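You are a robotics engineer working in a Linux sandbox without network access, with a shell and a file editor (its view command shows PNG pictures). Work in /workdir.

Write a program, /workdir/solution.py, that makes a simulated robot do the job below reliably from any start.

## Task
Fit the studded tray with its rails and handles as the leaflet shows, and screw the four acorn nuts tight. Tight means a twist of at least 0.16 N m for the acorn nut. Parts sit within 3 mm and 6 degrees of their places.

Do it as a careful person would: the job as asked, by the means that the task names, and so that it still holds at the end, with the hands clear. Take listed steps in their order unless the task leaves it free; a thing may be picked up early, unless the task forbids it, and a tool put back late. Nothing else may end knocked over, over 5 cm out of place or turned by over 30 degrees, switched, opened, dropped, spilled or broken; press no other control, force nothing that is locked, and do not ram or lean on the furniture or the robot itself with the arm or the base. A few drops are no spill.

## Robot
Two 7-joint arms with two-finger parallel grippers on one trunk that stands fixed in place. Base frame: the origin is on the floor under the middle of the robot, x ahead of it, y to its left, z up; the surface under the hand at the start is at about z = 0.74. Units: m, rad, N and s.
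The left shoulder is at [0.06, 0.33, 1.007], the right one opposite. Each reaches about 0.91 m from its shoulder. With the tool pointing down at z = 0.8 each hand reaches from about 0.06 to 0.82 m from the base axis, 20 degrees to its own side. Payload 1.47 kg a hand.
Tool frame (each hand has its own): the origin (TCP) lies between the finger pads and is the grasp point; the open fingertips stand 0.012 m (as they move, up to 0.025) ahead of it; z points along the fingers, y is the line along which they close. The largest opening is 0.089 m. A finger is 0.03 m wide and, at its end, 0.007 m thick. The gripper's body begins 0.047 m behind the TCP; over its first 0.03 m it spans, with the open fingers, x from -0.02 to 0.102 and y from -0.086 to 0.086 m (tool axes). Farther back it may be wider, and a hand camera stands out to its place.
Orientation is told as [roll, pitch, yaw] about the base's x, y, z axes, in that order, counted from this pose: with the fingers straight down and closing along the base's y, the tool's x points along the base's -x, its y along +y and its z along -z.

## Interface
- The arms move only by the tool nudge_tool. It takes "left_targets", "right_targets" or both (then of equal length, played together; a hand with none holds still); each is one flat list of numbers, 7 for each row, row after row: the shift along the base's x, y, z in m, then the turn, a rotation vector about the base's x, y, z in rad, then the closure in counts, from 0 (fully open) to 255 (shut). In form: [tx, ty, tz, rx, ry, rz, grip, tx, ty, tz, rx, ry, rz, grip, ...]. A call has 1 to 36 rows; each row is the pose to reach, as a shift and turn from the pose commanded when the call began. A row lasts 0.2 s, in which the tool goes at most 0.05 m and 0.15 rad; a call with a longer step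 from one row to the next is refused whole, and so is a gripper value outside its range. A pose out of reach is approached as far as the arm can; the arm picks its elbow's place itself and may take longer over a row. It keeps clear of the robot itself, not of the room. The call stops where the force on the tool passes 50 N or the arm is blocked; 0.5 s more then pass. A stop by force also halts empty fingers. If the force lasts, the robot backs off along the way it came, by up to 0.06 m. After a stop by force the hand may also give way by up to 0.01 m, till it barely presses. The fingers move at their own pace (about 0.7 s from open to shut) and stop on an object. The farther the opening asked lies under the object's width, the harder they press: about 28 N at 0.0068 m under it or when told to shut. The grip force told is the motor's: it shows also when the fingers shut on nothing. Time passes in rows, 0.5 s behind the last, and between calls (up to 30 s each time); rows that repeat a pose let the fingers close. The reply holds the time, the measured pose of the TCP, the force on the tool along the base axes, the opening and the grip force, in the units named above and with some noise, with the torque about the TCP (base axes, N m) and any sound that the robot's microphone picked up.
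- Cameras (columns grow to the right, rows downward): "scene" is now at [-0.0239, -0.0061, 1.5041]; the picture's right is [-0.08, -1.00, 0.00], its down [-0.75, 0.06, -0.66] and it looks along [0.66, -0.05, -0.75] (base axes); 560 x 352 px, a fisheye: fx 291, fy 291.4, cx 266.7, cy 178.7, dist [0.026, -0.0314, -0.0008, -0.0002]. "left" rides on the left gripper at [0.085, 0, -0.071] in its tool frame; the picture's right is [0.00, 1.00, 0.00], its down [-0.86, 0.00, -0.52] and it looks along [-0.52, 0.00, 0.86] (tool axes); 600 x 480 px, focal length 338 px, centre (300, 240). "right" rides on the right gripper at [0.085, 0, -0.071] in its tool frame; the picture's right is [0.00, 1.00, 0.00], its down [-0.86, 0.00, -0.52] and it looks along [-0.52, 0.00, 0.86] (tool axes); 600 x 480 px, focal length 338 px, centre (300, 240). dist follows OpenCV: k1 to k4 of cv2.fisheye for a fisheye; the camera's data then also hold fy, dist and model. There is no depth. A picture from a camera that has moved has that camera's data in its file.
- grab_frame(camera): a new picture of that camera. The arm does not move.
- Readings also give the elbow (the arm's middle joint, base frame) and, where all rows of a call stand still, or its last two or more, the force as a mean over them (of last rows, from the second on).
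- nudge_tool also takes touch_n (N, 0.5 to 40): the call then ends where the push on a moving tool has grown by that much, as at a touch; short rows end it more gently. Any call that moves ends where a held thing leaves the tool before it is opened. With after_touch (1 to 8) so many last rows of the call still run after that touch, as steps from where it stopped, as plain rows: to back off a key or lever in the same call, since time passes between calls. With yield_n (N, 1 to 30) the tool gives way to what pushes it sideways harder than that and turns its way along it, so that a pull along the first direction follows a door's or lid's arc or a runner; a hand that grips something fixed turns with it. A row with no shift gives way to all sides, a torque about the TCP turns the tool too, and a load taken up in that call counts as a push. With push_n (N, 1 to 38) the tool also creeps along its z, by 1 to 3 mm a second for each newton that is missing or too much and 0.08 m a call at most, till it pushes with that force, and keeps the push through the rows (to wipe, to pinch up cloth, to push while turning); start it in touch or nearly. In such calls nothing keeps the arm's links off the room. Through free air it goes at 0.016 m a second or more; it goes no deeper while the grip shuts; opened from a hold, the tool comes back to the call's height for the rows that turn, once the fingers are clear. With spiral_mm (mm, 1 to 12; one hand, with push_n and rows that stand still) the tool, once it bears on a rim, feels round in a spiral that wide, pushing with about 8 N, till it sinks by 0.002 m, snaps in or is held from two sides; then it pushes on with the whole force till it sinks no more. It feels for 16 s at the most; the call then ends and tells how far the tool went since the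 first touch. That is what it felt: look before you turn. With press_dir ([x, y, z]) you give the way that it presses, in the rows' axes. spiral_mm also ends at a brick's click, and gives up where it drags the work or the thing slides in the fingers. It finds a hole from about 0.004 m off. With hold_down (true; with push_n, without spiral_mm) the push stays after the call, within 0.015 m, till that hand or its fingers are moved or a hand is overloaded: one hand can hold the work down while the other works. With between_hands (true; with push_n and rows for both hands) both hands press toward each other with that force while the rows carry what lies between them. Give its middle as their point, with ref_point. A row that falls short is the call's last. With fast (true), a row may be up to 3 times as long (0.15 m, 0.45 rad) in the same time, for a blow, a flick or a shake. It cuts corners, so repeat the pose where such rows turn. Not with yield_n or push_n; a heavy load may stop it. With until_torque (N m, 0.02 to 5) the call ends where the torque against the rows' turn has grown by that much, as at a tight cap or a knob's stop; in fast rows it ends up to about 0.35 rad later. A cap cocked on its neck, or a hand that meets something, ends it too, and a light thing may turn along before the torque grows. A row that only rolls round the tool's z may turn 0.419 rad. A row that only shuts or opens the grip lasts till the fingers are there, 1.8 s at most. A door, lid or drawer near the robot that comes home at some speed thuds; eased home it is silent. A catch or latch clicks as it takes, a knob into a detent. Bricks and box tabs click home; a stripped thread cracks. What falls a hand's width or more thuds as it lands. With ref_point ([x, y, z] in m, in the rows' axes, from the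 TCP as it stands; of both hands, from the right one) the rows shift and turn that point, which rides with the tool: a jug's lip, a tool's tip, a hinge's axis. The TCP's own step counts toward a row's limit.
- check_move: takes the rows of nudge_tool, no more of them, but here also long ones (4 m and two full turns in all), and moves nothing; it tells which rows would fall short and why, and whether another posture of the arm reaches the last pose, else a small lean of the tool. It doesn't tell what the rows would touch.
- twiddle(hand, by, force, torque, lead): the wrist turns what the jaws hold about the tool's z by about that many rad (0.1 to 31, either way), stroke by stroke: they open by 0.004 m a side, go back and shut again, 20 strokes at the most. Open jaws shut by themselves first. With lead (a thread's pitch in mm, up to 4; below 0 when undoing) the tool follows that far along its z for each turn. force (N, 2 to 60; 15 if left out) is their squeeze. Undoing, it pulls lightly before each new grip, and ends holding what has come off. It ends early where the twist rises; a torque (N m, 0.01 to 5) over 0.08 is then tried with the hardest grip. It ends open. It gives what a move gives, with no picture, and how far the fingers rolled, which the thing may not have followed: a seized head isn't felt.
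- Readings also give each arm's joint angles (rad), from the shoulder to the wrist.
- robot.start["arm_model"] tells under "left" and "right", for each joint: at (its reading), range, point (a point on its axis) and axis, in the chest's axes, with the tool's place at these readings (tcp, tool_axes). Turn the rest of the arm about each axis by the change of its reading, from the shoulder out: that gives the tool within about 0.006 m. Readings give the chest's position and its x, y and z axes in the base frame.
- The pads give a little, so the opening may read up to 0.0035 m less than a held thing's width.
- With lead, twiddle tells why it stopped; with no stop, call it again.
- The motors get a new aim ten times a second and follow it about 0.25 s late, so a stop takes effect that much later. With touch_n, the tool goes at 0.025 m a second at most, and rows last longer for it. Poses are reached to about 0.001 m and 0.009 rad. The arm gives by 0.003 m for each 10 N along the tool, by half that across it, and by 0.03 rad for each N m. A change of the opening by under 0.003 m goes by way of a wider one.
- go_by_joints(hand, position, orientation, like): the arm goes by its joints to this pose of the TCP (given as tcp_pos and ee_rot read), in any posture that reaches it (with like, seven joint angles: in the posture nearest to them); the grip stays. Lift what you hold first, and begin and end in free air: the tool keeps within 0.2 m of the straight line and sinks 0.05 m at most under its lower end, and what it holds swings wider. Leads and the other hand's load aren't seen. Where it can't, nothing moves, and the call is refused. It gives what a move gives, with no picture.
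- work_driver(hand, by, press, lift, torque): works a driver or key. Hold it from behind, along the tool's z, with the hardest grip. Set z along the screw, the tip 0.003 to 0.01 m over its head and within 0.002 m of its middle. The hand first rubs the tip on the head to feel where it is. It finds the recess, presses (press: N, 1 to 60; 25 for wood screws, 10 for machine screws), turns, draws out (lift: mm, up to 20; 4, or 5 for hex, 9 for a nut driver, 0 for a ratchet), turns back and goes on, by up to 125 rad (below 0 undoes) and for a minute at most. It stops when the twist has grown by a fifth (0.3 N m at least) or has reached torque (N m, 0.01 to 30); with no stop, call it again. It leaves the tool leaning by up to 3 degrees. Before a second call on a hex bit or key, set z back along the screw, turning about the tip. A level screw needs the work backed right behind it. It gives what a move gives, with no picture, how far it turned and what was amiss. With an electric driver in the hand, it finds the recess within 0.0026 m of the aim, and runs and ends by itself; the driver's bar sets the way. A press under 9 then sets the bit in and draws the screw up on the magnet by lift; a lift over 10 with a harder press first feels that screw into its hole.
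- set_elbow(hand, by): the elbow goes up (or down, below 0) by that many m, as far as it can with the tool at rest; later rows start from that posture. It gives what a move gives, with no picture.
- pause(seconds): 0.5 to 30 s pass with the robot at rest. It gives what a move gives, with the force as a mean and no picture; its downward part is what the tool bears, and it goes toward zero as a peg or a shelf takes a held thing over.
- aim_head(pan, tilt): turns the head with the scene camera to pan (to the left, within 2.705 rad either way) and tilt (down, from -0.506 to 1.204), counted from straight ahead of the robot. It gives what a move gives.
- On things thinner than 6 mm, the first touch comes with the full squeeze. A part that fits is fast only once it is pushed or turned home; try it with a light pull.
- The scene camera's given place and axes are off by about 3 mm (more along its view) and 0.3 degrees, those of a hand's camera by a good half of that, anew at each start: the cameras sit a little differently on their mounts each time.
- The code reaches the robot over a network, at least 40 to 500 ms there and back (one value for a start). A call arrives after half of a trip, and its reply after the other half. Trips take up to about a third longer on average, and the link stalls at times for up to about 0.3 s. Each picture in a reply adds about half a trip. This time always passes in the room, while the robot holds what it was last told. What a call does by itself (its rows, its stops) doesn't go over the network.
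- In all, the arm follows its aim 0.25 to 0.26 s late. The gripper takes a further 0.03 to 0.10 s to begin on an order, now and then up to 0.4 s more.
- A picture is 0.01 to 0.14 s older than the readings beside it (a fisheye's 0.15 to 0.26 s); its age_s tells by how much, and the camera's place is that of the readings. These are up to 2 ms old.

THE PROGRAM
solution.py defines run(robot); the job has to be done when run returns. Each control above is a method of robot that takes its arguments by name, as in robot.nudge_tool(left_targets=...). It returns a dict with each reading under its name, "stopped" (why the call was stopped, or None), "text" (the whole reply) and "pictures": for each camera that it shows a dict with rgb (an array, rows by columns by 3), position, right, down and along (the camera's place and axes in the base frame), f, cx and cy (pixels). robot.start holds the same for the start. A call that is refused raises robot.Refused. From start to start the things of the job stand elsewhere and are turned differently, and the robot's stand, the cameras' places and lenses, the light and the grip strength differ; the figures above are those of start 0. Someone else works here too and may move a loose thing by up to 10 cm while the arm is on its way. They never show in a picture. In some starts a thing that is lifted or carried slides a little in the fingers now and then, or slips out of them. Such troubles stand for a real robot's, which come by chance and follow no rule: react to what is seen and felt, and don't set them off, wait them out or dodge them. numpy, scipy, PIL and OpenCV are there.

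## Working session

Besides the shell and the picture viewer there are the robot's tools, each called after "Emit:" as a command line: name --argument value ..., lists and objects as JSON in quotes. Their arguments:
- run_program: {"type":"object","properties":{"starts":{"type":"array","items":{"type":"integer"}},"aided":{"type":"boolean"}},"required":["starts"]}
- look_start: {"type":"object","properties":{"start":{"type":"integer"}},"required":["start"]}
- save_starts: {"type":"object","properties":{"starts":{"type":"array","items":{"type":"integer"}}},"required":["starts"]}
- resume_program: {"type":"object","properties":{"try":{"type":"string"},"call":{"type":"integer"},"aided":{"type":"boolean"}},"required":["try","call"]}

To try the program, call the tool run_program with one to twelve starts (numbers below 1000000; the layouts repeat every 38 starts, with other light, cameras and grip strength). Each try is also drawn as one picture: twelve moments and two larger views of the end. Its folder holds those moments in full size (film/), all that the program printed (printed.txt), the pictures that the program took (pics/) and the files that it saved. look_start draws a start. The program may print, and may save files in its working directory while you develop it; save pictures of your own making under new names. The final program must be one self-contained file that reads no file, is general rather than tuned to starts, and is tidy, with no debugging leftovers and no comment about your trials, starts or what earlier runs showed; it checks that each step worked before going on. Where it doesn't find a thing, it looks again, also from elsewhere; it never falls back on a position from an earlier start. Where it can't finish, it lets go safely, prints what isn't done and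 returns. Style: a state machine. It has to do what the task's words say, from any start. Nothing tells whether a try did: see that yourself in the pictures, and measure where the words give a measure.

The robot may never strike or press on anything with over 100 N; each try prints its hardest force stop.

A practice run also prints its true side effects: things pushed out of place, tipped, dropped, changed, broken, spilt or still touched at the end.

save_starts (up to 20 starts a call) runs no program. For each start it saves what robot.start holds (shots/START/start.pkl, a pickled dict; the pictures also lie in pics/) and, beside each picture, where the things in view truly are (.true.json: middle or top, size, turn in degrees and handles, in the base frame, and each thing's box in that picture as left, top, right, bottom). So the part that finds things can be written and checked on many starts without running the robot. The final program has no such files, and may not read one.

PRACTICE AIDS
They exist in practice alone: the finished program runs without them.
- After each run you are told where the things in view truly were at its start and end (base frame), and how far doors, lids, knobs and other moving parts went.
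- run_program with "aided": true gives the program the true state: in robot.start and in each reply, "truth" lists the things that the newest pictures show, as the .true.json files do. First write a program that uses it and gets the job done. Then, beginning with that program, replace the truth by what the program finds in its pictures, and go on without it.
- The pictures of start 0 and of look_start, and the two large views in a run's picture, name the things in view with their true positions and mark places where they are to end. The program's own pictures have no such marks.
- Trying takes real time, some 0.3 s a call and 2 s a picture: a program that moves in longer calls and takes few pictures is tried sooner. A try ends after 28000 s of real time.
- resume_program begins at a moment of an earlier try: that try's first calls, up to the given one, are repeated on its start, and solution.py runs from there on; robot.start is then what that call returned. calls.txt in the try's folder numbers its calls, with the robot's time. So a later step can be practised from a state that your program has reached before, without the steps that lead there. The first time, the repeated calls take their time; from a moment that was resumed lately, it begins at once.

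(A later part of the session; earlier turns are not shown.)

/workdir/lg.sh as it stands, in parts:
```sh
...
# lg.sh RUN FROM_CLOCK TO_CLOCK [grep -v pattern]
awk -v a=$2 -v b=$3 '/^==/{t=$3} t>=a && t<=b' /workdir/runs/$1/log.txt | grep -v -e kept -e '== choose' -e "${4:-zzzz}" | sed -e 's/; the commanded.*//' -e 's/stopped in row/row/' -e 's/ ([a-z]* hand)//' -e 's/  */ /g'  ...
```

```bash
cd /workdir; cat src/b_vision.py
```

```text
# ---------------------------------------------------------------- pictures

def fill(image, outlines, value):
    for points in outlines:
        cv2.fillConvexPoly(image, cv2.convexHull(np.round(np.clip(points, -3e4, 3e4) * 16).astype(np.int32)), value, shift=4)
    return image


def ramp(image, low, high):
    return np.float32(np.clip((image - low) / (high - low), 0, 1))


def disc(size):
    return cv2.getStructuringElement(cv2.MORPH_ELLIPSE, (size, size))


def most(mask, otherwise):
    return mask if np.count_nonzero(mask) > 3000 else otherwise


class View:
    """A picture as layers of evidence from -1 to 1, with a mask of what the gripper leaves in sight."""

    def __init__(self, picture, arm=None):
        self.picture, self.arm = picture, arm
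        self.f, self.centre = picture['f'], np.array([picture['cx'], picture['cy']], float)
        rgb = picture['rgb']
        if picture.get('dist') is not None:
            lens = np.array([[self.f, 0, picture['cx']], [0, picture['fy'], picture['cy']], [0, 0, 1]])
            plain = np.array([[self.f, 0, picture['cx']], [0, self.f, picture['cy']], [0, 0, 1]])
            rgb = cv2.fisheye.undistortImage(rgb, lens, np.array(picture['dist'], float), Knew=plain)
        self.grey = rgb.mean(axis=2, dtype=np.float32)
        red, green, blue = cv2.split(np.log(cv2.GaussianBlur(np.float32(rgb), (0, 0), 0.6) + 6))
        felt = ramp(green - red, 0, 0.1) * ramp(green - blue, 0.1, 0.18) * ramp(green, 3.3, 3.7)
        lit = most(felt > 0.9, self.grey >= np.median(self.grey))
        cast = np.clip(np.median((green - blue)[lit]) - 0.27, -0.06, 0.06)
        around = np.maximum(np.log(cv2.medianBlur(rgb[..., 1].copy(), 61) + 6.0), np.median(green[lit]))
        spare = np.clip(np.log(255) - around, 0.25, 0.72)
        gleam = cv2.morphologyEx(ramp((green - around) / spare, 0.35, 1), cv2.MORPH_OPEN, np.ones((3, 3)))
        brass = cv2.morphologyEx(2 * ramp(green - blue - cast + 1.2 * gleam, 0.46, 0.78) - 1, cv2.MORPH_CLOSE, disc(3))
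        brown = most((red - green > 0.1) & (green - blue - cast > 0.28) & (green > np.median(green[lit]) - 0.4), lit)
        wood = ramp(green - np.median(green[brown]), -0.65, -0.45)
        for hue in (red - green, green - blue):
            wood = wood * ramp(np.abs(hue - np.median(hue[brown])), 0.14, 0.08)
        self.layers = {'felt': felt - wood, 'other': 1 - 2 * np.minimum(felt + wood, 1), 'brass': brass, 'grey': self.grey}
        self.seen = np.ones_like(self.grey)
        self.place(arm.mount if arm else np.zeros(9))
        if arm:
            self.hide([piece @ arm.R.T + arm.p for piece in gripper(arm.width)[:4]], 6)

    def place(self, mount):
        """Corrects the camera's given pose by a shift and a turn in its own axes, and by the arm's own offset."""
        given = np.array([self.picture[axis] for axis in ('right', 'down', 'along')], float)
        self.position = self.picture['position'] + mount[:3] @ given + mount[6:]
        self.axes = turn(mount[3:6]) @ given

    def project(self, points):
        local = (points - self.position) @ self.axes.T
        return self.centre + self.f * local[..., :2] / np.maximum(local[..., 2:], 0.01)

    def land(self, pixels, z):
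        rays = np.concatenate([(pixels - self.centre) / self.f, np.ones_like(pixels[..., :1])], -1) @ self.axes
        return self.position + rays * (z - self.position[2]) / rays[..., 2:]

    def hide(self, pieces, margin):
        mask = fill(np.zeros(self.seen.shape, np.uint8), [self.project(piece) for piece in pieces], 1)
        self.seen = self.seen * (1 - cv2.dilate(mask, np.ones((2 * margin + 1,) * 2, np.uint8)))

    def without(self, things):
        view = copy.copy(self)
        view.hide([piece for thing in things for piece in thing.outline()], 2)
        return view

    def blanked(self, area):
        """This view with no brass where it shows an area of the table, which is given as a map."""
        view, pixels = copy.copy(self), np.dstack(np.indices(self.seen.shape)[::-1])
        view.layers = dict(self.layers, brass=np.where(SPACE.lookup(area, self.land(pixels, TABLE)), -1, self.layers['brass']))
        return view


class Grid:
    """A map of the table around a place, with rows along y and columns along x."""

    def __init__(self, middle, half, cell):
        self.middle, self.half, self.cell = np.array(middle[:2]), np.array(half), cell
        self.corner = self.middle - self.half
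        self.size = tuple(round(2 * h / cell) for h in half)

    def cells(self, points):
        return (points[..., :2] - self.corner) / self.cell

    def point(self, row, column):
        return np.append(self.corner + self.cell * np.array([column, row]), 0.0)

    def points(self):
        rows, columns = np.indices(self.size[::-1])
        return np.dstack([self.corner + self.cell * np.dstack([columns, rows]), 0 * rows])

    def lookup(self, values, points):
        cells = np.clip(np.int32(self.cells(points) + 0.5), 0, np.subtract(self.size, 1))
        return values[cells[..., 1], cells[..., 0]]

    def evidence(self, views, layer, z, doubt=0.6):
        total = weight = 0
        for view in views:
            pixels = np.float32([[150, 100], [450, 100], [450, 300], [150, 300]])
            warp = cv2.getPerspectiveTransform(pixels, np.float32(self.cells(view.land(pixels, z))))
            total = total + cv2.warpPerspective(view.layers[layer] * view.seen, warp, self.size)
            weight = weight + cv2.warpPerspective(view.seen, warp, self.size)
        return total / (weight + doubt)


SPACE = Grid((0.6, 0.0), (0.5, 0.8), MM)


# ---------------------------------------------------------------- finding things

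COLOURS = {'board': 'felt', 'tray': 'other', 'barrel': 'other', 'tumbler': 'other'}


class Match:
    """Compares a thing's outline with the evidence near a place, in the nearest views that show it."""

    def __init__(self, views, thing, slack, count=6):
        self.patches = []
        points = np.vstack(thing.outline())
        for view in sorted(views, key=lambda view: np.linalg.norm(thing.p - view.position)):
            pixel = np.linalg.norm(thing.p - view.position) / view.f
            pixels = view.project(points)
            low = np.int32(np.maximum(pixels.min(0) - slack / pixel, 0))
            high = np.int32(np.minimum(pixels.max(0) + slack / pixel, view.seen.shape[::-1]))
            area = np.s_[low[1]:high[1], low[0]:high[0]]
            if len(self.patches) < count and min(high - low) > slack / pixel and view.seen[area].mean() > 0.15:
                zoom = int(np.clip(400 / np.sqrt(np.prod(high - low)), 1, 3))
                colour = view.layers[COLOURS.get(thing.kind, 'brass')]
                layers = cv2.resize(cv2.merge([colour[area] * view.seen[area], view.seen[area]]), None, fx=zoom, fy=zoom)
                self.patches.append((view, low, zoom, layers, (pixel / zoom / MM) ** 2))
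        self.ray = unit(sum((unit(view.position - thing.p) for view, *_ in self.patches), 0.01 * UP))

    def rate(self, thing):
        """Sets the thing's score, the evidence under it in square mm, and its cover, the mean of that evidence."""
        sums, outline = np.zeros(2), thing.outline()
        points, cuts = np.vstack(outline), np.cumsum([len(piece) for piece in outline[:-1]], dtype=int)
        for view, low, zoom, layers, scale in self.patches:
            mask = fill(np.zeros(layers.shape[:2], np.uint8), np.split((view.project(points) - low + 0.5) * zoom - 0.5, cuts), 1)
            sums += np.array(cv2.mean(layers, mask)[:2]) * cv2.countNonZero(mask) * scale
        thing.score, thing.cover = sums[0], sums[0] / (sums[1] + 100)
        return thing

    def fit(self, thing, shifts, turns, steps):
        """Climbs by shifts along, and turns about, the given directions, in shrinking steps of so many mm."""
        best = self.rate(thing)
        points = np.vstack(thing.outline()) - thing.p
        moves = [(np.array(way), 0 * UP) for way in shifts]
        moves += [(0 * UP, axis / (0.7 * np.linalg.norm(np.cross(points, axis), axis=1).max())) for axis in turns]
        for step in steps:
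            for _ in range(12):
                before = best
                for shift, rotation in moves:
                    for d in (step * MM, -step * MM):
                        trial = self.rate(best.moved(d * shift, d * rotation))
                        if trial.score > best.score:
                            best = trial
                            break
                if best is before:
                    break
        return best


SMALL = ('baluster', 'nut')
RESTS = {'baluster': (0, 90), 'nut': (0, 52, 90, 134), 'rail': (0,), 'handle': (0, 92), 'tray': (0,), 'board': (0,)}


def rests(kind, step, tilts=None):
    """The ways a thing can stand or lie, about step rad apart in yaw."""
    for tilt in np.radians(tilts or RESTS[kind]):
        one_way = kind in SMALL and not tilt
        span = 2 * np.pi if tilt and kind != 'baluster' else np.pi
        for yaw in [0.0] if one_way else np.arange(0, span - 1e-6, span / round(span / step)):
            yield turn(UP * yaw) @ turn([tilt, 0, 0] if kind == 'handle' else [0, tilt, 0])


def sweep(views, grid, free, shapes, count):
    """Slides the shapes' outlines over the map and returns them at the places that show the most brass."""
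    slices, best, which = {}, np.full(grid.size[::-1], -1, np.float32), np.zeros(grid.size[::-1], int)
    for index, shape in enumerate(shapes):
        points = []
        for piece in shape.outline():
            ends = piece[:len(piece) // 2].mean(0), piece[len(piece) // 2:].mean(0)
            points += list(np.linspace(*ends, 3 + 2 * int(apart(*ends) / 0.04))[1::2])
        score = 0
        for point in points:
            level = round(point[2] / 0.004)
            if level not in slices:
                slices[level] = cv2.dilate(grid.evidence(views, 'brass', level * 0.004), np.ones((3, 3)))
            shift = np.float32([[1, 0, -round(point[0] / grid.cell)], [0, 1, -round(point[1] / grid.cell)]])
            score = score + cv2.warpAffine(slices[level], shift, grid.size, flags=cv2.INTER_NEAREST, borderValue=-1)
        score = cv2.blur(score / len(points), (3, 3))
        which[score > best] = index
        best = np.maximum(best, score)
    found, best = [], np.where(free, best, -1)
    while len(found) < count and best.max() > 0:
        row, column = np.unravel_index(best.argmax(), best.shape)
        found.append(shapes[which[row, column]].moved(grid.point(row, column)))
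        cv2.circle(best, (int(column), int(row)), int(0.018 / grid.cell), -1.0, -1)
    return found


def find_slab(views, grid, kind, z):
    """Finds the board or the tray as the rectangle that holds the most of its colour."""
    evidence, best = grid.evidence(views, COLOURS[kind], z, 0.3), None
    for R in rests(kind, 0.06):
        slab = Thing(kind, z * UP, R)
        half = int(np.abs(slab.outline()[0][:, :2]).max() / grid.cell) + 1
        kernel = fill(np.zeros((2 * half + 1,) * 2, np.float32), [slab.outline()[0][:, :2] / grid.cell + half], 1)
        scores = cv2.filter2D(evidence, -1, kernel / kernel.sum(), borderType=cv2.BORDER_CONSTANT)
        slab = slab.moved(grid.point(*np.unravel_index(scores.argmax(), scores.shape)))
        slab.score = scores.max()
        best = slab if best is None or slab.score > best.score else best
    return Match(views, best, 0.03, len(views)).fit(best, LEVEL, [UP], (4, 2, 1))


def find_tumblers(views, grid, area):
    """The round things of a tumbler's size in an area of the map."""
    radius = np.hypot(*np.mgrid[-11:12, -11:12]) * grid.cell
    inside, around = np.float32(radius < 0.023), np.float32(abs(radius - 0.037) < 0.006)
    kernel = inside / inside.sum() - around / around.sum()
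    scores, tumblers = cv2.filter2D(grid.evidence(views, 'other', 0.785), -1, kernel) * area, []
    while scores.max() > 0.75:
        row, column = np.unravel_index(scores.argmax(), scores.shape)
        guess = Thing('tumbler', grid.point(row, column) + TABLE * UP)
        body = Match(views, guess, 0.015).fit(guess, LEVEL, [], (3, 1.5))
        if body.cover > 0.6:
            rim = Thing('rim', body.p)
            tumblers.append(Thing('tumbler', Match(views, rim, 0.01).fit(rim, LEVEL, [], (2, 1)).p))
        cv2.circle(scores, (int(column), int(row)), 11, 0.0, -1)
    return tumblers


def find_clutter(views, board):
    """A map of heights for what stands around the board: tumblers, low things, and wide ones behind it that lean back."""
    grid = Grid(SPACE.middle, SPACE.half, 4 * MM)
    x, y, _ = np.moveaxis(board.local(grid.points()), -1, 0)
    behind, beside = (x > 0.19) & (abs(y) < 0.32), (x > -0.15) & (abs(y) > 0.31)
    tumblers = find_tumblers(views, grid, beside)
    views = [view.without(tumblers) for view in views]
    low, wide = (cv2.morphologyEx(np.uint8(area & (cv2.blur(grid.evidence(views, 'other', z), (3, 3)) > 0.2)),
                                  cv2.MORPH_OPEN, disc(size))
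                 for area, z, size in ((beside, 0.785, 7), (behind, 0.745, 19)))
    depth = np.cumsum(cv2.dilate(wide, disc(5)), axis=1) * grid.cell
    heights = np.maximum(np.minimum(TABLE + 3 * depth, 1.05), np.where(cv2.dilate(low, disc(3)), 0.802, TABLE))
    heights = cv2.resize(np.float32(heights), SPACE.size, interpolation=cv2.INTER_NEAREST)
    return fill(heights, [SPACE.cells(tumbler.outline()[0]) for tumbler in tumblers], 0.8)


RINGS = [(0, (62.7, 65.2), 20), (0, (24.1, 27.1), 8), (0, (12.0,), 6), (92.3, (21.6,), 8), (-92.3, (21.6,), 8)]


def centre_on_rings(view, tray, reach):
    grid = Grid(tray.p, np.full(2, 0.07 + reach), 0.5 * MM)
    floor = grid.evidence([view], 'grey', TRAY_FLOOR, 0.01)
    lines = np.minimum(cv2.morphologyEx(floor, cv2.MORPH_TOPHAT, np.ones((7, 7))), 60)
    radius = np.hypot(*np.mgrid[-138:139, -138:139]) / 2
    kernel = sum(np.exp(-((radius - r) / 0.9) ** 2) / np.sqrt(r) for x, radii, _ in RINGS if not x for r in radii)
    scores = cv2.filter2D(lines, -1, kernel - cv2.GaussianBlur(kernel, (0, 0), 4))[140:-140, 140:-140]
    place = grid.point(*np.add(np.unravel_index(scores.argmax(), scores.shape), 140))
    return Thing('tray', place + TRAY_FLOOR * UP, tray.R)


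def ring_marks(view, tray, reach):
    """Pixels on the rings engraved in the tray's floor, each with its ring's place and radius."""
    marks = []
    for x, radii, sectors in RINGS:
        span = 1.25 + (reach if x else 1.5)
        offsets = np.arange(-span, span + 0.1, 0.25)
        for middle in circle(sectors):
            rays = np.array([heading(middle + a) for a in np.linspace(-2, 2, 11) / sectors])
            points = (x * heading(0) + np.add.outer(offsets, radii)[..., None, None] * rays) * MM @ tray.R.T + tray.p
            pixels = np.float32(view.project(points)).reshape(len(offsets), -1, 2)
            if cv2.remap(view.seen, pixels, None, cv2.INTER_NEAREST).min() < 1:
                continue
            profile = cv2.remap(view.grey, pixels, None, cv2.INTER_CUBIC).mean(axis=1)
            ridge = profile[5:-5] - (profile[:-10] + profile[10:]) / 2
            k = ridge.argmax()
            if 0 < k < len(ridge) - 1 and ridge[k] > 12:
                before, peak, after = ridge[k - 1:k + 2]
                offset = offsets[k + 5] + 0.125 * (before - after) / (before - 2 * peak + after)
                point = (x * heading(0) + (radii[0] + offset) * heading(middle)) * MM @ tray.R.T + tray.p
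                marks.append([*view.project(point), x, radii[0]])
    return np.reshape(marks, (-1, 4))


def fit_rings(sightings, tray, arms=()):
    """Fits the tray's pose, and the camera mounts of the given arms, to pairs of a view and its ring marks.

    The tray's score counts the marks that agree, its cover those of them on the rosettes, which give its yaw.
    """
    spread = np.repeat([2 * MM, 0.002, 1 * MM], 3)

    def posed(values):
        for arm, mount in zip(arms, values[3:].reshape(-1, 9)):
            arm.mount = mount * spread
        for view, _ in sightings:
            view.place(view.arm.mount)
        return tray.moved(np.append(values[:2], 0) * MM, UP * values[2] * 0.01)

    def misses(values):
        pose, errors = posed(values), [0.01 * values[:3], 0.25 * values[3:]]
        for view, marks in sightings:
            local = pose.local(view.land(marks[:, :2], TRAY_FLOOR)) / MM
            errors.append(np.hypot(local[:, 0] - marks[:, 2], local[:, 1]) - marks[:, 3])
        return np.concatenate(errors)

    values = np.concatenate([np.zeros(3)] + [arm.mount / spread for arm in arms])
    for scale in (1.0, 0.3):
        values = least_squares(misses, values, loss='cauchy', f_scale=scale).x
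    agree = np.abs(misses(values)[len(values):]) < 0.4
    result = posed(values)
    result.score, result.cover = agree.sum(), np.count_nonzero(np.vstack([marks for _, marks in sightings])[agree, 2])
    return result


def sight_tray(view, tray, reach=0.012):
    """The tray as this one view shows it, with the ring marks."""
    tray = centre_on_rings(view, tray, reach)
    for span in (4.0, 1.5):
        marks = ring_marks(view, tray, span)
        tray = fit_rings([(view, marks)], tray)
    return tray, marks


def levels_under(thing, board, tray):
    """The heights of the surfaces that a thing may rest on."""
    x, y, _ = board.local(thing.p)
    off_board = max(abs(x) - 0.18, abs(y) - 0.3)
    if np.all(np.abs(tray.local(thing.p)[:2]) < [0.135, 0.087]):
        return [TRAY_FLOOR]
    if thing.kind == 'rail' and 0.1 < x < 0.18 and abs(y) < 0.04:
        return [RACK]
    return [FELT] * bool(off_board < 0.005) + [TABLE] * bool(off_board > -0.005)


def identify(views, near, levels, steps):
    """Which small part lies at the place of a guess, and how."""
    match = Match(views, Thing('nut', near.p), 0.02)
    guesses = []
    for level in levels:
        middle = match.fit(Thing('nut', near.p).resting(level - 0.002), LEVEL, [], (4, 2)).p
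        for kind in SMALL:
            for tilt in RESTS[kind]:
                ways = [match.rate(Thing(kind, middle, R).resting(level)) for R in rests(kind, 0.5, [tilt])]
                ways.sort(key=lambda way: -way.score)
                guesses += [match.fit(way, LEVEL, [], steps[:2]) for way in ways[:2 * len(steps) ** 2]]
    guesses.sort(key=lambda guess: -guess.score)
    fits = [match.fit(guess, LEVEL, [UP] * (guess.tilt > 0.1), steps) for guess in guesses[:6]]
    return max(fits, key=lambda fit: fit.score * (1.01 if fit.tilt < 0.1 else 1))


def refine(views, thing, levels, steps):
    """Fits a long part as resting level, or askew if that fits clearly better."""
    match = Match(views, thing, 0.015, 8)
    along = unit(thing.R[:, 0] * [1, 1, 0])
    across = np.cross(UP, along)
    askew = match.fit(thing, [across, match.ray, along], [UP, across] + [along] * (thing.kind == 'handle'), steps)
    roll = np.arctan2(-askew.R[:, 2] @ across, askew.R[2, 2])
    R = turn(UP * azimuth(askew.R[:, 0])) @ turn([np.sign(roll) * np.radians(RESTS['handle'][int(abs(roll) > 0.8)]), 0, 0])
    fits = [match.fit(Thing(thing.kind, askew.p, R).resting(z), [across, along], [UP], steps) for z in levels]
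    level = max(fits, key=lambda fit: fit.score)
    return askew if askew.cover > level.cover + (0.12 if thing.kind == 'rail' else 0.05) else level


def recognise(views, guess, levels, steps):
    return (identify if guess.kind in SMALL else refine)(views, guess, levels, steps)


def plausible(thing, views):
    if thing.kind != 'handle':
        return thing.cover > (0.5 if thing.kind == 'rail' else 0.2)
    barrel = Thing('barrel', thing.p, thing.R)
    return thing.cover > 0.2 and Match(views, barrel, 0.01).rate(barrel).cover > 0.1


def find_parts(views, board, tray, clutter, known):
    """The loose parts in the views: the long ones first, then the small ones among what these leave unexplained."""
    grid = Grid(board.p + [0.02, 0, 0], (0.28, 0.52), 2 * MM)
    free = (SPACE.lookup(clutter, grid.points()) < FELT) & (board.local(grid.points())[..., 0] > -0.24)
    behind = cv2.dilate(np.uint8(clutter > 0.83), np.ones((15, 61)))
    found, views = [], [view.without(known).blanked(behind) for view in views]
    for kind, step, levels, count in (('rail', 0.04, (TABLE, FELT, RACK), 4), ('handle', 0.09, (TABLE, FELT, TRAY_FLOOR), 6),
                                      ('baluster', 1.6, (TABLE, FELT, TRAY_FLOOR), 20)):
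        shapes = [Thing(kind, 0 * UP, R).resting(z) for R in rests(kind, step) for z in levels]
        for guess in sweep(views, grid, free, shapes, count):
            if Match(views, guess, 0.01).rate(guess).cover > -0.3:
                thing = recognise(views, guess, levels_under(guess, board, tray), (1.5,) if kind == 'baluster' else (3, 1.5, 0.7))
                if plausible(thing, views):
                    found.append(thing)
                    views = [view.without([thing]) for view in views]
    return found
```

```bash
cd /workdir; for s in 13 30 1 22 0 8; do echo "=== $s"; grep -e OVER -e '!!!!' runs/020_start$s/log.txt | cut -c1-150 | head -32; done
```

```text
=== 13
=== 30
!!!! pick the baluster has moved
!!!! inspect the baluster is not where it was
  OVER gripped 0.61 [-0.17 -0.12  0.04] 0.0245 None
  OVER 0 0.49 [-0.05  0.02  0.19] 0.0245 None
  OVER 1 0.36 [-0.05  0.02  0.24] 0.0245 None
  OVER 2 0.23 [ 0.02 -0.02  0.22] 0.0250 None
  OVER 3 0.09 [ 0.   -0.03  0.17] 0.0250 None
  OVER 4 -0.03 [-0.03  0.04  0.24] 0.0243 None
  OVER 5 -0.17 [0.   0.01 0.18] 0.0248 None
  OVER 6 -0.29 [-0.05  0.03  0.11] 0.0248 None
  OVER 7 -0.42 [0.01 0.06 0.3 ] 0.0243 None
  OVER gripped 0.59 [ 0.   -0.03 -0.06] 0.0249 None
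  OVER 0 0.47 [-0.07 -0.03  0.17] 0.0249 None
  OVER 1 0.34 [ 0.04 -0.02  0.21] 0.0246 None
  OVER 2 0.21 [ 0.02 -0.01  0.23] 0.0247 None
  OVER 3 0.07 [-0.01 -0.01  0.19] 0.0247 None
  OVER 4 -0.05 [-0.1  -0.01  0.28] 0.0244 None
  OVER 5 -0.18 [-0.02  0.    0.27] 0.0248 None
  OVER 6 -0.32 [-0.04  0.02  0.19] 0.0248 None
  OVER 7 -0.44 [-0.05  0.09  0.28] 0.0245 None
  OVER gripped 0.59 [-0.12 -0.15  0.03] 0.0249 None
  OVER 0 0.47 [-0.01  0.01  0.2 ] 0.0249 None
  OVER 1 0.34 [-0.03  0.07  0.27] 0.0245 None
  OVER 2 0.21 [-0.06  0.01  0.28] 0.0248 None
  OVER 3 0.07 [0.  0.  0.2] 0.0248 None
  OVER 4 -0.05 [0.02 0.01 0.27] 0.0245 None
  OVER 5 -0.18 [ 0.08 -0.1   0.15] 0.0245 None
  OVER 6 -0.31 [0.03 0.05 0.23] 0.0245 None
  OVER 7 -0.44 [ 0.12 -0.07  0.25] 0.0245 None
=== 1
  OVER gripped 0.61 [-0.07 -0.05  0.03] 0.0250 None
  OVER 0 0.48 [0.1  0.09 0.11] 0.0245 None
  OVER 1 0.35 [-0.02 -0.05  0.33] 0.0247 None
  OVER 2 0.22 [ 0.01 -0.02  0.23] 0.0247 None
  OVER 3 0.09 [-0.14 -0.05  0.23] 0.0247 None
  OVER 4 -0.04 [0.12 0.03 0.15] 0.0242 None
  OVER 5 -0.17 [-0.12  0.05  0.24] 0.0248 None
  OVER 6 -0.30 [-0.14  0.01  0.22] 0.0248 None
  OVER 7 -0.43 [0.05 0.01 0.19] 0.0248 None
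  OVER gripped 0.60 [-0.06  0.01  0.06] 0.0248 None
  OVER 0 0.47 [0.   0.01 0.25] 0.0248 None
  OVER 1 0.34 [-0.11 -0.09  0.21] 0.0248 None
  OVER 2 0.21 [0.14 0.06 0.19] 0.0248 None
  OVER 3 0.08 [ 0.03 -0.01  0.16] 0.0248 None
  OVER 4 -0.05 [0.11 0.06 0.17] 0.0248 None
  OVER 5 -0.18 [ 0.07 -0.09  0.41] 0.0248 None
  OVER 6 -0.31 [0.08 0.   0.22] 0.0248 None
  OVER 7 -0.44 [-0.03  0.12  0.07] 0.0248 None
  OVER gripped 0.60 [-0.13 -0.03  0.  ] 0.0249 None
  OVER 0 0.47 [-0.02 -0.07  0.19] 0.0249 None
  OVER 1 0.34 [ 0.05 -0.01  0.17] 0.0249 None
  OVER 2 0.21 [ 0.09 -0.03  0.31] 0.0249 None
  OVER 3 0.08 [0.12 0.01 0.17] 0.0249 None
  OVER 4 -0.05 [-0.06 -0.01  0.18] 0.0249 None
  OVER 5 -0.18 [-0.16  0.03  0.25] 0.0249 None
  OVER 6 -0.31 [-0.17  0.14  0.15] 0.0249 None
  OVER 7 -0.44 [-0.12  0.02  0.18] 0.0249 None
=== 22
=== 0
!!!! screw the stroke went wrong: the nut is gone
!!!! screw the stroke went wrong: the nut is gone
!!!! screw the stroke went wrong: stopped in row 9 (left hand): the held thing left the tool; the commanded pose is now the measured one
!!!! screw the stroke went wrong: the nut is gone
!!!! screw the stroke went wrong: the nut is gone
!!!! screw the stroke went wrong: the nut is gone
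!!!! screw the stroke went wrong: the nut is gone
!!!! screw the stroke went wrong: stopped in row 7 (left hand): the held thing left the tool; the commanded pose is now the measured one
!!!! screw the stroke went wrong: stopped in row 8 (left hand): the held thing left the tool; the commanded pose is now the measured one
!!!! screw the stroke went wrong: the nut is gone
!!!! screw the stroke went wrong: the nut is gone
!!!! screw the stroke went wrong: the nut is gone
!!!! screw the stroke went wrong: stopped in row 9 (left hand): the held thing left the tool; the commanded pose is now the measured one
!!!! screw the stroke went wrong: the nut is gone
!!!! screw the stroke went wrong: the nut is gone
!!!! screw the stroke went wrong: the nut is gone
=== 8
!!!! carry the right arm was stopped: stopped in row 1 (right hand): the held thing left the tool; the commanded pose is now the measured one
!!!! start_nut the nut does not meet its stud
!!!! carry the left arm was stopped: stopped in row 1 (left hand): the held thing left the tool; the commanded pose is now the measured one
!!!! start_nut the nut does not meet its stud
!!!! start_nut the nut does not meet its stud
!!!! start_nut the nut does not meet its stud
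!!!! screw the stroke went wrong: stopped in row 5 (left hand): the held thing left the tool; the commanded pose is now the measured one
!!!! confirm the nut is not on its seat
!!!! start_nut the right arm cannot hold its pose
!!!! carry the right arm fell short
!!!! choose no hand can get at a nut
!!!! choose no hand can get at a nut
!!!! choose no hand can get at a nut
!!!! choose no hand can get at a nut
!!!! choose no loose nut is in sight
```

View /workdir/start0/pics/000_scene.png

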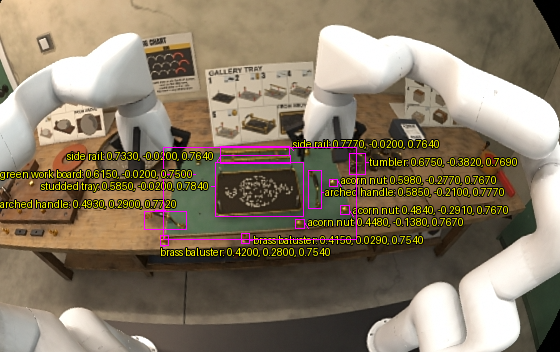

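```bash
cd /workdir; for s in 13 30 1 22; do echo "=== $s"; grep -e 'stroke' runs/020_start$s/log.txt | awk '$2>=24' | sed -e 's/  */ /g' | cut -c1-130 | head -24; done
```

```text
=== 13
 stroke 24 -0.60 [-0.1 -2.6 0.3] [ 2.6 -0.4 0. ] [ 0. -0.01 0. ] 0.0241 759.1000
 stroke 31 -0.33 [ 2.3 -3.7 1.8] [-0.1 -1.5 -0.1] [-0.07 -0.05 -0.2 ] 0.0244 794.6000
 stroke 32 0.48 [ 0.3 -1.1 1.4] [0.9 0.4 0.5] [-0.09 -0.05 -0.14] 0.0245 798.1000
 stroke 24 -0.60 [-0.9 -1.1 0.7] [-2.9 -3. 1.7] [ 0.03 -0.02 0.01] 0.0245 984.3000
 stroke 31 -0.20 [ 1. -1.3 0.9] [-0.4 -0.4 -0.2] [-0.01 0. -0.21] 0.0248 1020.2000
 stroke 32 0.55 [ 0.2 -0.5 1. ] [1.3 1.6 0.4] [ 0.07 0.04 -0.24] 0.0245 1023.5000
 stroke 24 -0.61 [-0.3 -2.8 0.8] [-0.7 -6.5 2.2] [ 0.07 -0.03 0.02] 0.0249 1213.4000
 stroke 31 -0.29 [ 0.6 -1.7 -0.4] [-0.7 -0.2 0.4] [-0.02 0.01 -0.18] 0.0248 1250.2000
 stroke 32 0.56 [ 0. -1.5 0.4] [-1.7 -0.2 0.6] [ 0.03 0. -0.08] 0.0246 1253.5000
 stroke 24 -0.60 [-0.3 0.4 0.9] [-0.5 1.4 2.4] [ 0.02 0.02 -0.01] 0.0248 1452.5000
 stroke 31 -0.36 [-1.3 1.1 0.2] [ 0.8 1.1 -0.4] [ 0. -0.02 -0.23] 0.0245 1487.3000
 stroke 32 0.42 [-1.7 0.8 -0.8] [0.7 0.4 0.6] [ 0.09 0.02 -0.22] 0.0245 1490.8000
=== 30
 stroke 24 -0.60 [-1.6 0. 1. ] [-3.5 -1.7 3.1] [0. 0.03 0.06] 0.0249 971.2000
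 stroke 31 -0.19 [-1.6 -0.2 1. ] [-0.3 0.1 0. ] [-0.03 0.08 -0.14] 0.0244 1007.7000
 stroke 32 0.55 [-1.8 -0.2 0.8] [-0.5 1.3 -0.3] [ 0.04 0. -0.15] 0.0245 1011.3000
 stroke 24 -0.61 [ 0.3 -1.6 1. ] [-1.5 -5.4 4. ] [ 0.02 -0.02 -0.02] 0.0248 1202.9000
 stroke 32 -0.60 [ 0.1 -2. 0.8] [-1.2 -3.1 3.1] [-0.04 0.04 0.32] 0.0248 1241.9000
 stroke 40 -0.60 [ 3. -2.9 0.8] [-0.3 -6.2 2.7] [-0.06 -0.01 0.31] 0.0245 1282.0000
 stroke 45 0.57 [0.6 0.2 0.4] [-0.2 0.2 0.2] [ 0.01 0.07 -0.16] 0.0244 1307.3000
 stroke 46 0.58 [ 0.2 -0.2 0.6] [-0.2 0.7 0.6] [ 0.02 -0.02 -0.18] 0.0245 1310.4000
 stroke 24 -0.60 [-0.8 -1.1 0.1] [-0.4 -2.5 -0.2] [ 0.04 -0.02 0.02] 0.0247 1489.3000
 stroke 31 -0.16 [-0. -1.4 1.1] [ 1.5 0.3 -0.1] [-0.03 0.01 -0.19] 0.0251 1524.0000
 stroke 32 0.45 [-0.4 -1.1 0. ] [0.6 0.1 0.3] [ 0.04 0.01 -0.21] 0.0246 1527.5000
 stroke 24 -0.60 [-1.8 1.7 -0.2] [-1.3 3. 0.1] [-0.01 0.02 0.01] 0.0247 1755.2000
 stroke 32 -0.60 [-0.6 1.4 1.3] [-0.4 3.6 0.3] [ 0.07 -0.02 0.19] 0.0247 1794.0000
 stroke 37 0.54 [ 0.3 -0.2 1.5] [-0.2 0.7 0.1] [-0.04 -0.03 -0.24] 0.0249 1817.2000
 stroke 38 0.34 [0.2 0.1 1.4] [ 0.3 -0.9 0.1] [ 0.08 -0.04 -0.19] 0.0246 1821.2000
=== 1
 stroke 24 -0.60 [ 0.1 -0.8 -0.3] [ 1.2 1.3 -2.7] [-0.01 -0.02 -0.03] 0.0248 808.8000
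 stroke 32 -0.60 [-1.1 -0.4 1. ] [-1.8 -1.8 3.8] [-0.02 0.04 0.22] 0.0249 846.9000
 stroke 40 0.36 [ 0.2 -0.1 1.3] [ 0.1 -1.1 -0.7] [ 0.04 0.05 -0.28] 0.0244 887.8000
 stroke 41 0.59 [-0.3 -0.1 0.9] [-1.1 1.1 2.3] [ 0.01 -0.01 -0.22] 0.0249 890.8000
 stroke 24 -0.60 [-1.2 -0.8 0.4] [-0.3 0. -2.3] [ 0. 0. -0.03] 0.0250 1172.8000
 stroke 31 -0.36 [ 0.3 -0.8 0.3] [0.5 0.1 0.8] [-0.01 -0.03 -0.26] 0.0246 1207.1000
 stroke 32 0.45 [-1. 0.4 0.2] [-0.7 1.1 0.3] [ 0.01 0.06 -0.18] 0.0248 1210.4000
 stroke 24 -0.62 [-0.3 1.8 0.7] [-0.1 3. 0.9] [-0.01 0.04 0.02] 0.0248 1397.4000
 stroke 32 -0.60 [ 0.2 1.8 -0. ] [-0.9 3.8 1.6] [ 0.09 -0.03 0.32] 0.0243 1435.5000
 stroke 40 0.54 [-1.2 2.5 1.4] [1.8 1.2 0.2] [ 0.16 0.05 -0.3 ] 0.0248 1474.1000
 stroke 41 0.52 [-1.3 2.3 0.9] [0.4 2.1 0. ] [ 0.09 0.07 -0.31] 0.0243 1477.5000
 stroke 24 -0.61 [-1.1 -0.8 1.3] [ 2.5 0.4 -0.5] [-0.04 0.02 0.01] 0.0245 1665.3000
 stroke 31 -0.34 [-0.7 -1.6 0.2] [-0.1 0.2 0.3] [-0.04 0.03 -0.22] 0.0244 1698.0000
 stroke 32 0.48 [-0.2 -1.2 0.9] [ 0.8 0.5 -0.5] [ 0.09 0.01 -0.27] 0.0244 1701.3000
=== 22
 stroke 24 -0.61 [-0.2 -0.2 0.6] [-5.3 1.9 1.9] [0.04 0.08 0. ] 0.0243 1093.7000
 stroke 31 -0.39 [ 0.5 -0.5 -0.6] [-0.3 -1.1 -0.1] [ 0. -0.04 -0.24] 0.0245 1133.5000
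 stroke 32 -0.53 [ 1.8 -1.4 0.6] [ 0.9 -0.1 -0.1] [-0.01 -0.01 -0.15] 0.0249 1140.2000
 stroke 33 0.33 [-0.4 -0.2 1.2] [0.7 0.7 0. ] [ 0.03 0.04 -0.24] 0.0244 1144.6000
 stroke 24 -0.61 [-2.3 0.5 -0. ] [ 0.2 -2.4 0.8] [ 0.03 -0.02 0.04] 0.0251 1368.4000
 stroke 31 -0.17 [-2.8 0.7 0.4] [-0.2 0. 0.1] [ 0.03 0.04 -0.17] 0.0247 1407.9000
 stroke 32 0.18 [-1.3 1. 0.7] [0.7 0.6 1.3] [ 0.04 -0.03 -0.18] 0.0249 1413.0000
 stroke 24 -0.60 [-1. -0.3 0.8] [-0.5 -1.4 0.3] [ 0. -0.03 0.01] 0.0249 1632.3000
 stroke 32 -0.60 [-1.7 0.3 0.5] [ 1.1 -2.3 2.5] [-0.1 -0.04 0.22] 0.0246 1678.8000
 stroke 40 -0.60 [-1. -0.2 0.9] [ 0.6 -0.2 1.8] [ 0.07 -0.09 0.25] 0.0248 1726.6000
 stroke 48 -0.60 [ 0.3 -1.2 0.8] [ 1.1 -2.6 1.7] [0.04 0. 0.23] 0.0247 1772.9000
 stroke 53 0.50 [-0.8 0.8 0.8] [-0.3 2.7 0.4] [ 0.07 0.08 -0.16] 0.0250 1800.5000
 stroke 54 0.53 [-0.2 1.3 1.5] [-0.6 0.4 0.1] [ 0. -0.05 -0.13] 0.0242 1804.5000
 stroke 24 -0.60 [ 1.1 -1. 0.1] [-0.3 2.2 -0.5] [0.03 0.02 0.03] 0.0249 2099.1000
 stroke 32 -0.59 [ 0. -0. 0.4] [-0.7 0.8 -2.3] [0.04 0.04 0.27] 0.0243 2145.5000
 stroke 40 -0.59 [-0.4 0.1 0.5] [-0.2 -0.2 -0.4] [0.03 0.02 0.22] 0.0245 2192.4000
 stroke 48 -0.59 [-0.3 0.1 0.3] [ 2.4 0.4 -2.2] [ 0.04 -0.1 0.1 ] 0.0246 2239.5000
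 stroke 53 0.46 [-0.7 -1.2 0.7] [ 1.3 -1. 0.5] [ 0.04 -0.06 -0.18] 0.0245 2266.5000
 stroke 54 0.51 [-0.2 -0.9 1. ] [-1.5 0. 1.9] [ 0.03 0.05 -0.19] 0.0243 2270.7000
```

```bash
cd /workdir; grep -n -e '== start_nut' -e '!!!!' runs/020_start0/log.txt | head -8; awk '/== start_nut/{n++} n>=4' runs/020_start0/log.txt | grep -v -e kept | sed -e 's/  */ /g' | cut -c1-170 | head -70
```

```text
212:== start_nut 615.5000 left
244:== start_nut 853.9000 right
278:== start_nut 1092.8000 right
310:== start_nut 1323.9000 left
324:!!!! screw the stroke went wrong: the nut is gone
336:!!!! screw the stroke went wrong: the nut is gone
347:!!!! screw the stroke went wrong: stopped in row 9 (left hand): the held thing left the tool; the commanded pose is now the measured one
359:!!!! screw the stroke went wrong: the nut is gone
== start_nut 1323.9000 left
 press 0 sank 3.8 over 8.0 [ 4.1 -7.9] [-1.5 -0.1 2.8]
 press 0 sank 0.0 over 8.0 [ 4.4 -7.9] [-0.2 -0.4 2.9]
 press 48 sank 0.0 over 12.0 [ 4.4 -7.8] [ 0.5 -0.6 2.9]
 press 42 sank 3.1 over 8.9 [ 0.5 -3.4] [ 1.9 -3.2 0.7]
 press 42 sank 0.0 over 8.9 [ 0.5 -3.4] [ 1.2 -1.9 3.3]
== screw 1335.9000 left
 stroke 0 -0.60 [-0.9 0.2 5.7] [-1.6 0.6 5.5] [-0.02 0.04 -0.03] 0.0248 1338.7000
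 stroke 8 -0.60 [-0.4 -0. 4.8] [-1.3 2.6 2.2] [-0.03 0.04 0.02] 0.0246 1379.8000
 stroke 16 -0.61 [-1.3 1.1 1.4] [-4.8 4.2 1.7] [ 0.07 0.07 -0.01] 0.0249 1420.0000
 stroke 24 -0.61 [-1.3 1.3 0.6] [ 2.7 3.6 -0.6] [-0.02 0.07 0.05] 0.0247 1459.7000
 stroke 31 -0.59 [0.1 0.6 0.2] [0.1 3. 0. ] [0. 0.02 0.04] 0.0248 1495.7000
 stroke 32 -0.60 [ 1.2 -0.4 0.5] [ 1.6 3.1 -0.7] [ 0.11 -0.04 0.3 ] 0.0244 1501.4000
 stroke 40 -0.60 [-0.2 0.3 0.6] [ 1.9 3.3 -0.5] [ 0.06 -0.04 0.3 ] 0.0244 1540.8000
!!!! screw the stroke went wrong: the nut is gone
== recover 1572.3000 left
== choose 1575.6000 left
== confirm 1575.6000 left
 tray 0 2 82 21 shift 1.06 err 1.0 0.2 0.0 tilt 0
 tray 3 5 201 50 shift 0.93 err 1.0 0.3 0.0 tilt 0
 confirm nut 9 0.67 err 0.5 0.8 3.3 tilt 0 empty []
== choose 1587.0000 left
== return_to_nut 1587.0000 left
== screw 1597.1000 left
 stroke 0 -0.60 [ 1.2 -1.2 8.9] [0.5 0.6 7.3] [ 0.01 -0.02 0.01] 0.0148 1601.7000
!!!! screw the stroke went wrong: the nut is gone
== recover 1601.7000 left
== choose 1604.8000 left
== confirm 1604.8000 left
 tray 0 2 71 21 shift 0.42 err 0.4 0.5 0.0 tilt 0
 confirm nut 9 0.74 err 0.5 0.8 3.3 tilt 0 empty []
== choose 1608.6000 left
== return_to_nut 1608.6000 left
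== screw 1617.7000 left
 stroke 0 -0.04 [ 2.9 -0.1 10.3] [ 0.9 -0.9 1. ] [-0.01 -0.02 -0.02] 0.0141 1621.8000
!!!! screw the stroke went wrong: stopped in row 9 (left hand): the held thing left the tool; the commanded pose is now the measured one
== recover 1621.8000 left
== choose 1624.1000 left
== confirm 1624.1000 left
 tray 0 2 80 23 shift 0.74 err 0.3 0.5 0.0 tilt 0
 tray 3 5 208 63 shift 0.80 err 0.4 0.6 0.0 tilt 0
 confirm nut 9 0.72 err 1.1 0.9 3.3 tilt 0 empty []
== choose 1635.9000 left
== return_to_nut 1635.9000 left
== screw 1647.7000 left
 stroke 0 -0.60 [ 0.5 -0.9 9.1] [-1.5 0. 6.9] [ 0.01 0.05 -0.01] 0.0148 1652.6000
!!!! screw the stroke went wrong: the nut is gone
== recover 1652.6000 left
== choose 1655.4000 left
== confirm 1655.4000 left
 tray 0 2 88 28 shift 0.45 err 0.5 0.7 0.0 tilt 0
 confirm nut 9 0.77 err 1.1 0.9 3.3 tilt 0 empty []
== choose 1659.7000 left
== return_to_nut 1659.7000 left
== screw 1667.5000 left
 stroke 0 -0.60 [ 1.4 -1.6 9.1] [ 0. -1.3 6.4] [-0.04 -0.02 0. ] 0.0154 1671.9000
!!!! screw the stroke went wrong: the nut is gone
== recover 1671.9000 left
== choose 1674.7000 left
== confirm 1674.7000 left
 tray 0 2 83 22 shift 0.40 err 0.4 0.3 0.0 tilt 0
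 confirm nut 9 0.67 err 1.1 0.9 3.3 tilt 0 empty []
== choose 1678.3000 left
== return_to_nut 1678.3000 left
== screw 1689.5000 left
 stroke 0 -0.60 [ 1.9 -1.9 9.4] [-0.5 0.1 6.4] [0.06 0.02 0.01] 0.0145 1693.9000
!!!! screw the stroke went wrong: the nut is gone
== recover 1693.9000 left
== choose 1696.7000 left
== confirm 1696.7000 left
```

```bash
cd /workdir; ls runs/020_start13 | grep -v pkl; cat runs/020_start13/printed.txt; grep -h EXTRA runs/020_*/log.txt | sed -e 's/.*EXTRA//' | cut -c1-60 | sed -e 's/[0-9.-]\+/N/g' | sort | uniq -c | sort -rn | head; tail -5 runs/020_start13/calls.txt | cut -c1-300; grep -h -e 'confirm [a-z]* [0-9]' runs/020_*/log.txt | awk '{print $2,$4, $NF, $(NF-1), $(NF-2)}' | sort | awk '{printf "%s; ", $0} END{print ""}' | sed -e 's/empty//g' | cut -c1-2500
```

```text
calls.txt
film
film.png
log.txt
pics
printed.txt
solution.py
The tray is done.
756 1502.4 s nudge_tool
757 1502.6 s grab_frame
758 1504.5 s nudge_tool
759 1504.7 s grab_frame
760 1509.4 s nudge_tool
005_confirm 100 100 call 005_confirm; 005_confirm 102 102 call 005_confirm; 005_confirm 102 102 call 005_confirm; 005_confirm 110 110 call 005_confirm; 005_confirm 91 91 call 005_confirm; 005_confirm 98 98 call 005_confirm; 009_confirm 125 125 call 009_confirm; 009_confirm 127 127 call 009_confirm; 009_confirm 136 136 call 009_confirm; 009_confirm 139 139 call 009_confirm; 009_confirm 142 142 call 009_confirm; 009_confirm 144 144 call 009_confirm; 013_confirm 156 156 call 013_confirm; 013_confirm 161 161 call 013_confirm; 013_confirm 168 168 call 013_confirm; 013_confirm 174 174 call 013_confirm; 013_confirm 175 175 call 013_confirm; 013_confirm 177 177 call 013_confirm; 017_confirm 184 184 call 017_confirm; 017_confirm 196 196 call 017_confirm; 017_confirm 204 204 call 017_confirm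; 017_confirm 210 210 call 017_confirm; 017_confirm 210 210 call 017_confirm; 021_confirm 227 227 call 021_confirm; 021_confirm 235 235 call 021_confirm; 021_confirm 238 238 call 021_confirm; 021_confirm 253 253 call 021_confirm; 021_confirm 263 263 call 021_confirm; 023_confirm 236 236 call 023_confirm; 025_confirm 271 271 call 025_confirm; 025_confirm 272 272 call 025_confirm; 025_confirm 286 286 call 025_confirm; 025_confirm 302 302 call 025_confirm; 027_confirm 276 276 call 027_confirm; 029_confirm 295 295 call 029_confirm; 029_confirm 301 301 call 029_confirm; 029_confirm 304 304 call 029_confirm; 029_confirm 333 333 call 029_confirm; 031_confirm 311 311 call 031_confirm; 033_confirm 326 326 call 033_confirm; 033_confirm 336 336 call 033_confirm; 033_confirm 338 338 call 033_confirm; 033_confirm 362 362 call 033_confirm; 035_confirm 346 346 call 035_confirm; 037_confirm 360 360 call 037_confirm; 037_confirm 392 392 call 037_confirm; 037_confirm 442 442 call 037_confirm; 039_confirm 457 457 call 039_confirm; 041_confirm 507 507 call 041_confirm; 041_confirm 548 548 call 041_confirm; 043_confirm 492 492 call 043_confirm; 043_confirm 567 567 call 043_confirm; 045_confirm 542 542 call 045_confirm; 045_confirm 652 652 call 045_confirm; 047_confirm 600 600 call 047_confirm; 047_confirm 673 673 call 047_confirm; 049_confirm 655 655 call 049_confirm; 049_confirm 676 676 call 049_confirm; 049_confirm 759 759 call 049_confirm; 051_confirm 749 749 call 051_confirm; 051_confirm 810 810 call 051_confirm; 052_confirm 824 824 call 052_confirm; 053_confirm 781 781 call 053_confirm; 053_confirm 783 783 call 053_confirm; 053_confirm 844 844 call 053_confirm; 054_confirm 649 649 call 054_confi
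```

```bash
cd /workdir; grep -v -e kept -e '== choose' runs/020_start8/log.txt | sed -e 's/  */ /g' -e 's/; the commanded.*//' | cut -c1-190 | awk '/found handle|seen handle|plan |!!!!|tray [03]|gripped|set down|== /' | awk 'BEGIN{p=0} /seen handle/{p=1} p' | head -75
```

```text
 seen handle 89 0.81 [ 0.657 -0.1619 0.7479] err 1.2 -0.5 0.3 tilt 92 moved 0.4 3
 plan right 1.43 gap 0.0160 lean [0. 1.5708] held [-66. 0. 20.] seat None [ 0.4275 -0.134 0.7612] 89
== pick 551.4000 right
 gripped 0.0092 shift [-0.2021 -0. 0.3214] [ 1.7 -1.1 -0.8] 27.7
== carry 569.4000 right
== set_down 578.3000 right
 set down [ 0.4521 -0.5268 -4.0578] 0.0089
== inspect 583.1000 right
 seen handle 92 0.76 [ 0.4317 -0.1401 0.7608] err 1.3 -0.5 0.1 tilt 92 moved 6.7 3
 plan right 2.34 gap 0.0160 lean [ 0. -1.5708] held [-74. 0. 18.5] seat None [ 0.4275 -0.134 0.7609] 92
== pick 592.4000 right
 gripped 0.0079 shift [ 0.1321 0. -0.6318] [ 0.2 -0.9 0.7] 28.0
== carry 607.1000 right
== set_down 610.5000 right
 set down [-1.7343 -1.6151 0.4044] 0.0079
== inspect 615.2000 right
 seen handle 92 0.74 [ 0.4247 -0.1361 0.7609] err 0.4 -0.6 0.2 tilt 92 moved 1.2 3
 plan right 2.42 gap 0.0160 lean [0. 1.5708] held [74. 0. 18.5] seat None [ 0.4275 -0.134 0.7608] 92
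== pick 627.3000 right
 gripped 0.0081 shift [-0.3034 -0. -0.4344] [ 0.1 -0.3 -0.1] 28.4
== carry 649.1000 right
== set_down 652.6000 right
 set down [-0.3431 -0.5015 1.2348] 0.0081
== inspect 657.2000 right
 seen handle 92 0.76 [ 0.4269 -0.1355 0.7608] err 1.6 -1.0 0.1 tilt 92 moved 1.0 3
 plan right 2.51 gap 0.0160 lean [ 0. -1.5708] held [-74. 0. 18.5] seat None [ 0.4275 -0.134 0.7609] 92
== pick 666.2000 right
 gripped 0.0081 shift [ 0.26 -0. -0.4507] [0.1 0.9 0.7] 28.3
== carry 682.0000 right
== set_down 682.0000 right
 set down [-0.8644 -1.8992 -0.2418] 0.0081
== inspect 685.9000 right
 seen handle 92 0.70 [ 0.4254 -0.137 0.7609] err 0.9 -0.4 0.2 tilt 92 moved 1.7 3
 plan right 2.53 gap 0.0160 lean [0. 1.5708] held [74. 0. 18.5] seat None [ 0.4275 -0.134 0.7608] 92
== pick 697.6000 right
 gripped 0.0083 shift [-0.4008 -0. 0.0612] [ 0.2 0.9 -0.7] 27.8
== carry 719.6000 right
== set_down 723.2000 right
 set down [-0.6107 -0.3818 0.2457] 0.0083
== inspect 727.8000 right
 seen handle 92 0.76 [ 0.4265 -0.1353 0.7608] err 1.0 -0.7 0.1 tilt 92 moved 1.0 3
 plan right 2.56 gap 0.0160 lean [0. 1.5708] held [74. 0. 18.5] seat None [ 0.4275 -0.134 0.7608] 92
== pick 736.9000 right
 gripped 0.0080 shift [ 0.0198 -0. -0.8379] [-0.2 -1.1 0.6] 28.0
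== carry 752.6000 right
== set_down 752.6000 right
 set down [-1.1189 -1.313 0.3928] 0.0080
== inspect 756.4000 right
 seen handle 92 0.75 [ 0.426 -0.1365 0.7608] err 1.4 -0.9 0.1 tilt 92 moved 1.3 3
 plan right 2.54 gap 0.0160 lean [ 0. -1.5708] held [-74. 0. 18.5] seat None [ 0.4275 -0.134 0.7609] 92
== pick 765.8000 right
 gripped 0.0082 shift [0.2512 0. 0.4592] [0.5 0.4 0.9] 27.7
== carry 783.1000 right
== set_down 786.6000 right
 set down [1.227 0.433 0.8151] 0.0082
== inspect 791.4000 right
 seen handle 92 0.73 [ 0.4275 -0.1343 0.7609] err 1.0 -0.7 0.2 tilt 92 moved 1.5 3
 plan right 2.79 gap 0.0160 lean [ 0. -1.5708] held [-74. 0. 18.5] seat None [ 0.4275 -0.134 0.7609] 92
== pick 802.9000 right
 gripped 0.0081 shift [ 0.0822 -0. 0.0366] [ 0.2 -0.2 -0.2] 27.8
== carry 815.6000 right
== set_down 819.0000 right
 set down [ 0.694 -0.5037 0.7352] 0.0081
== inspect 823.7000 right
 seen handle 92 0.72 [ 0.427 -0.135 0.7609] err 0.5 -0.4 0.2 tilt 92 moved 1.3 3
 plan right 2.89 gap 0.0160 lean [0. 1.5708] held [74. 0. 18.5] seat None [ 0.4275 -0.134 0.7608] 92
== pick 836.0000 right
 gripped 0.0085 shift [-0.5595 0. -1.3859] [0.9 0.2 1. ] 28.1
== carry 857.3000 right
== set_down 862.8000 right
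 set down [ 0.6621 -2.5115 1.2424] 0.0079
== inspect 867.4000 right
 seen handle 92 0.76 [ 0.4279 -0.138 0.7608] err 1.3 -0.4 0.1 tilt 92 moved 1.5 3
 plan right 2.94 gap 0.0160 lean [0. 1.5708] held [74. 0. 18.5] seat None [ 0.4275 -0.134 0.7608] 92
== pick 881.1000 right
```

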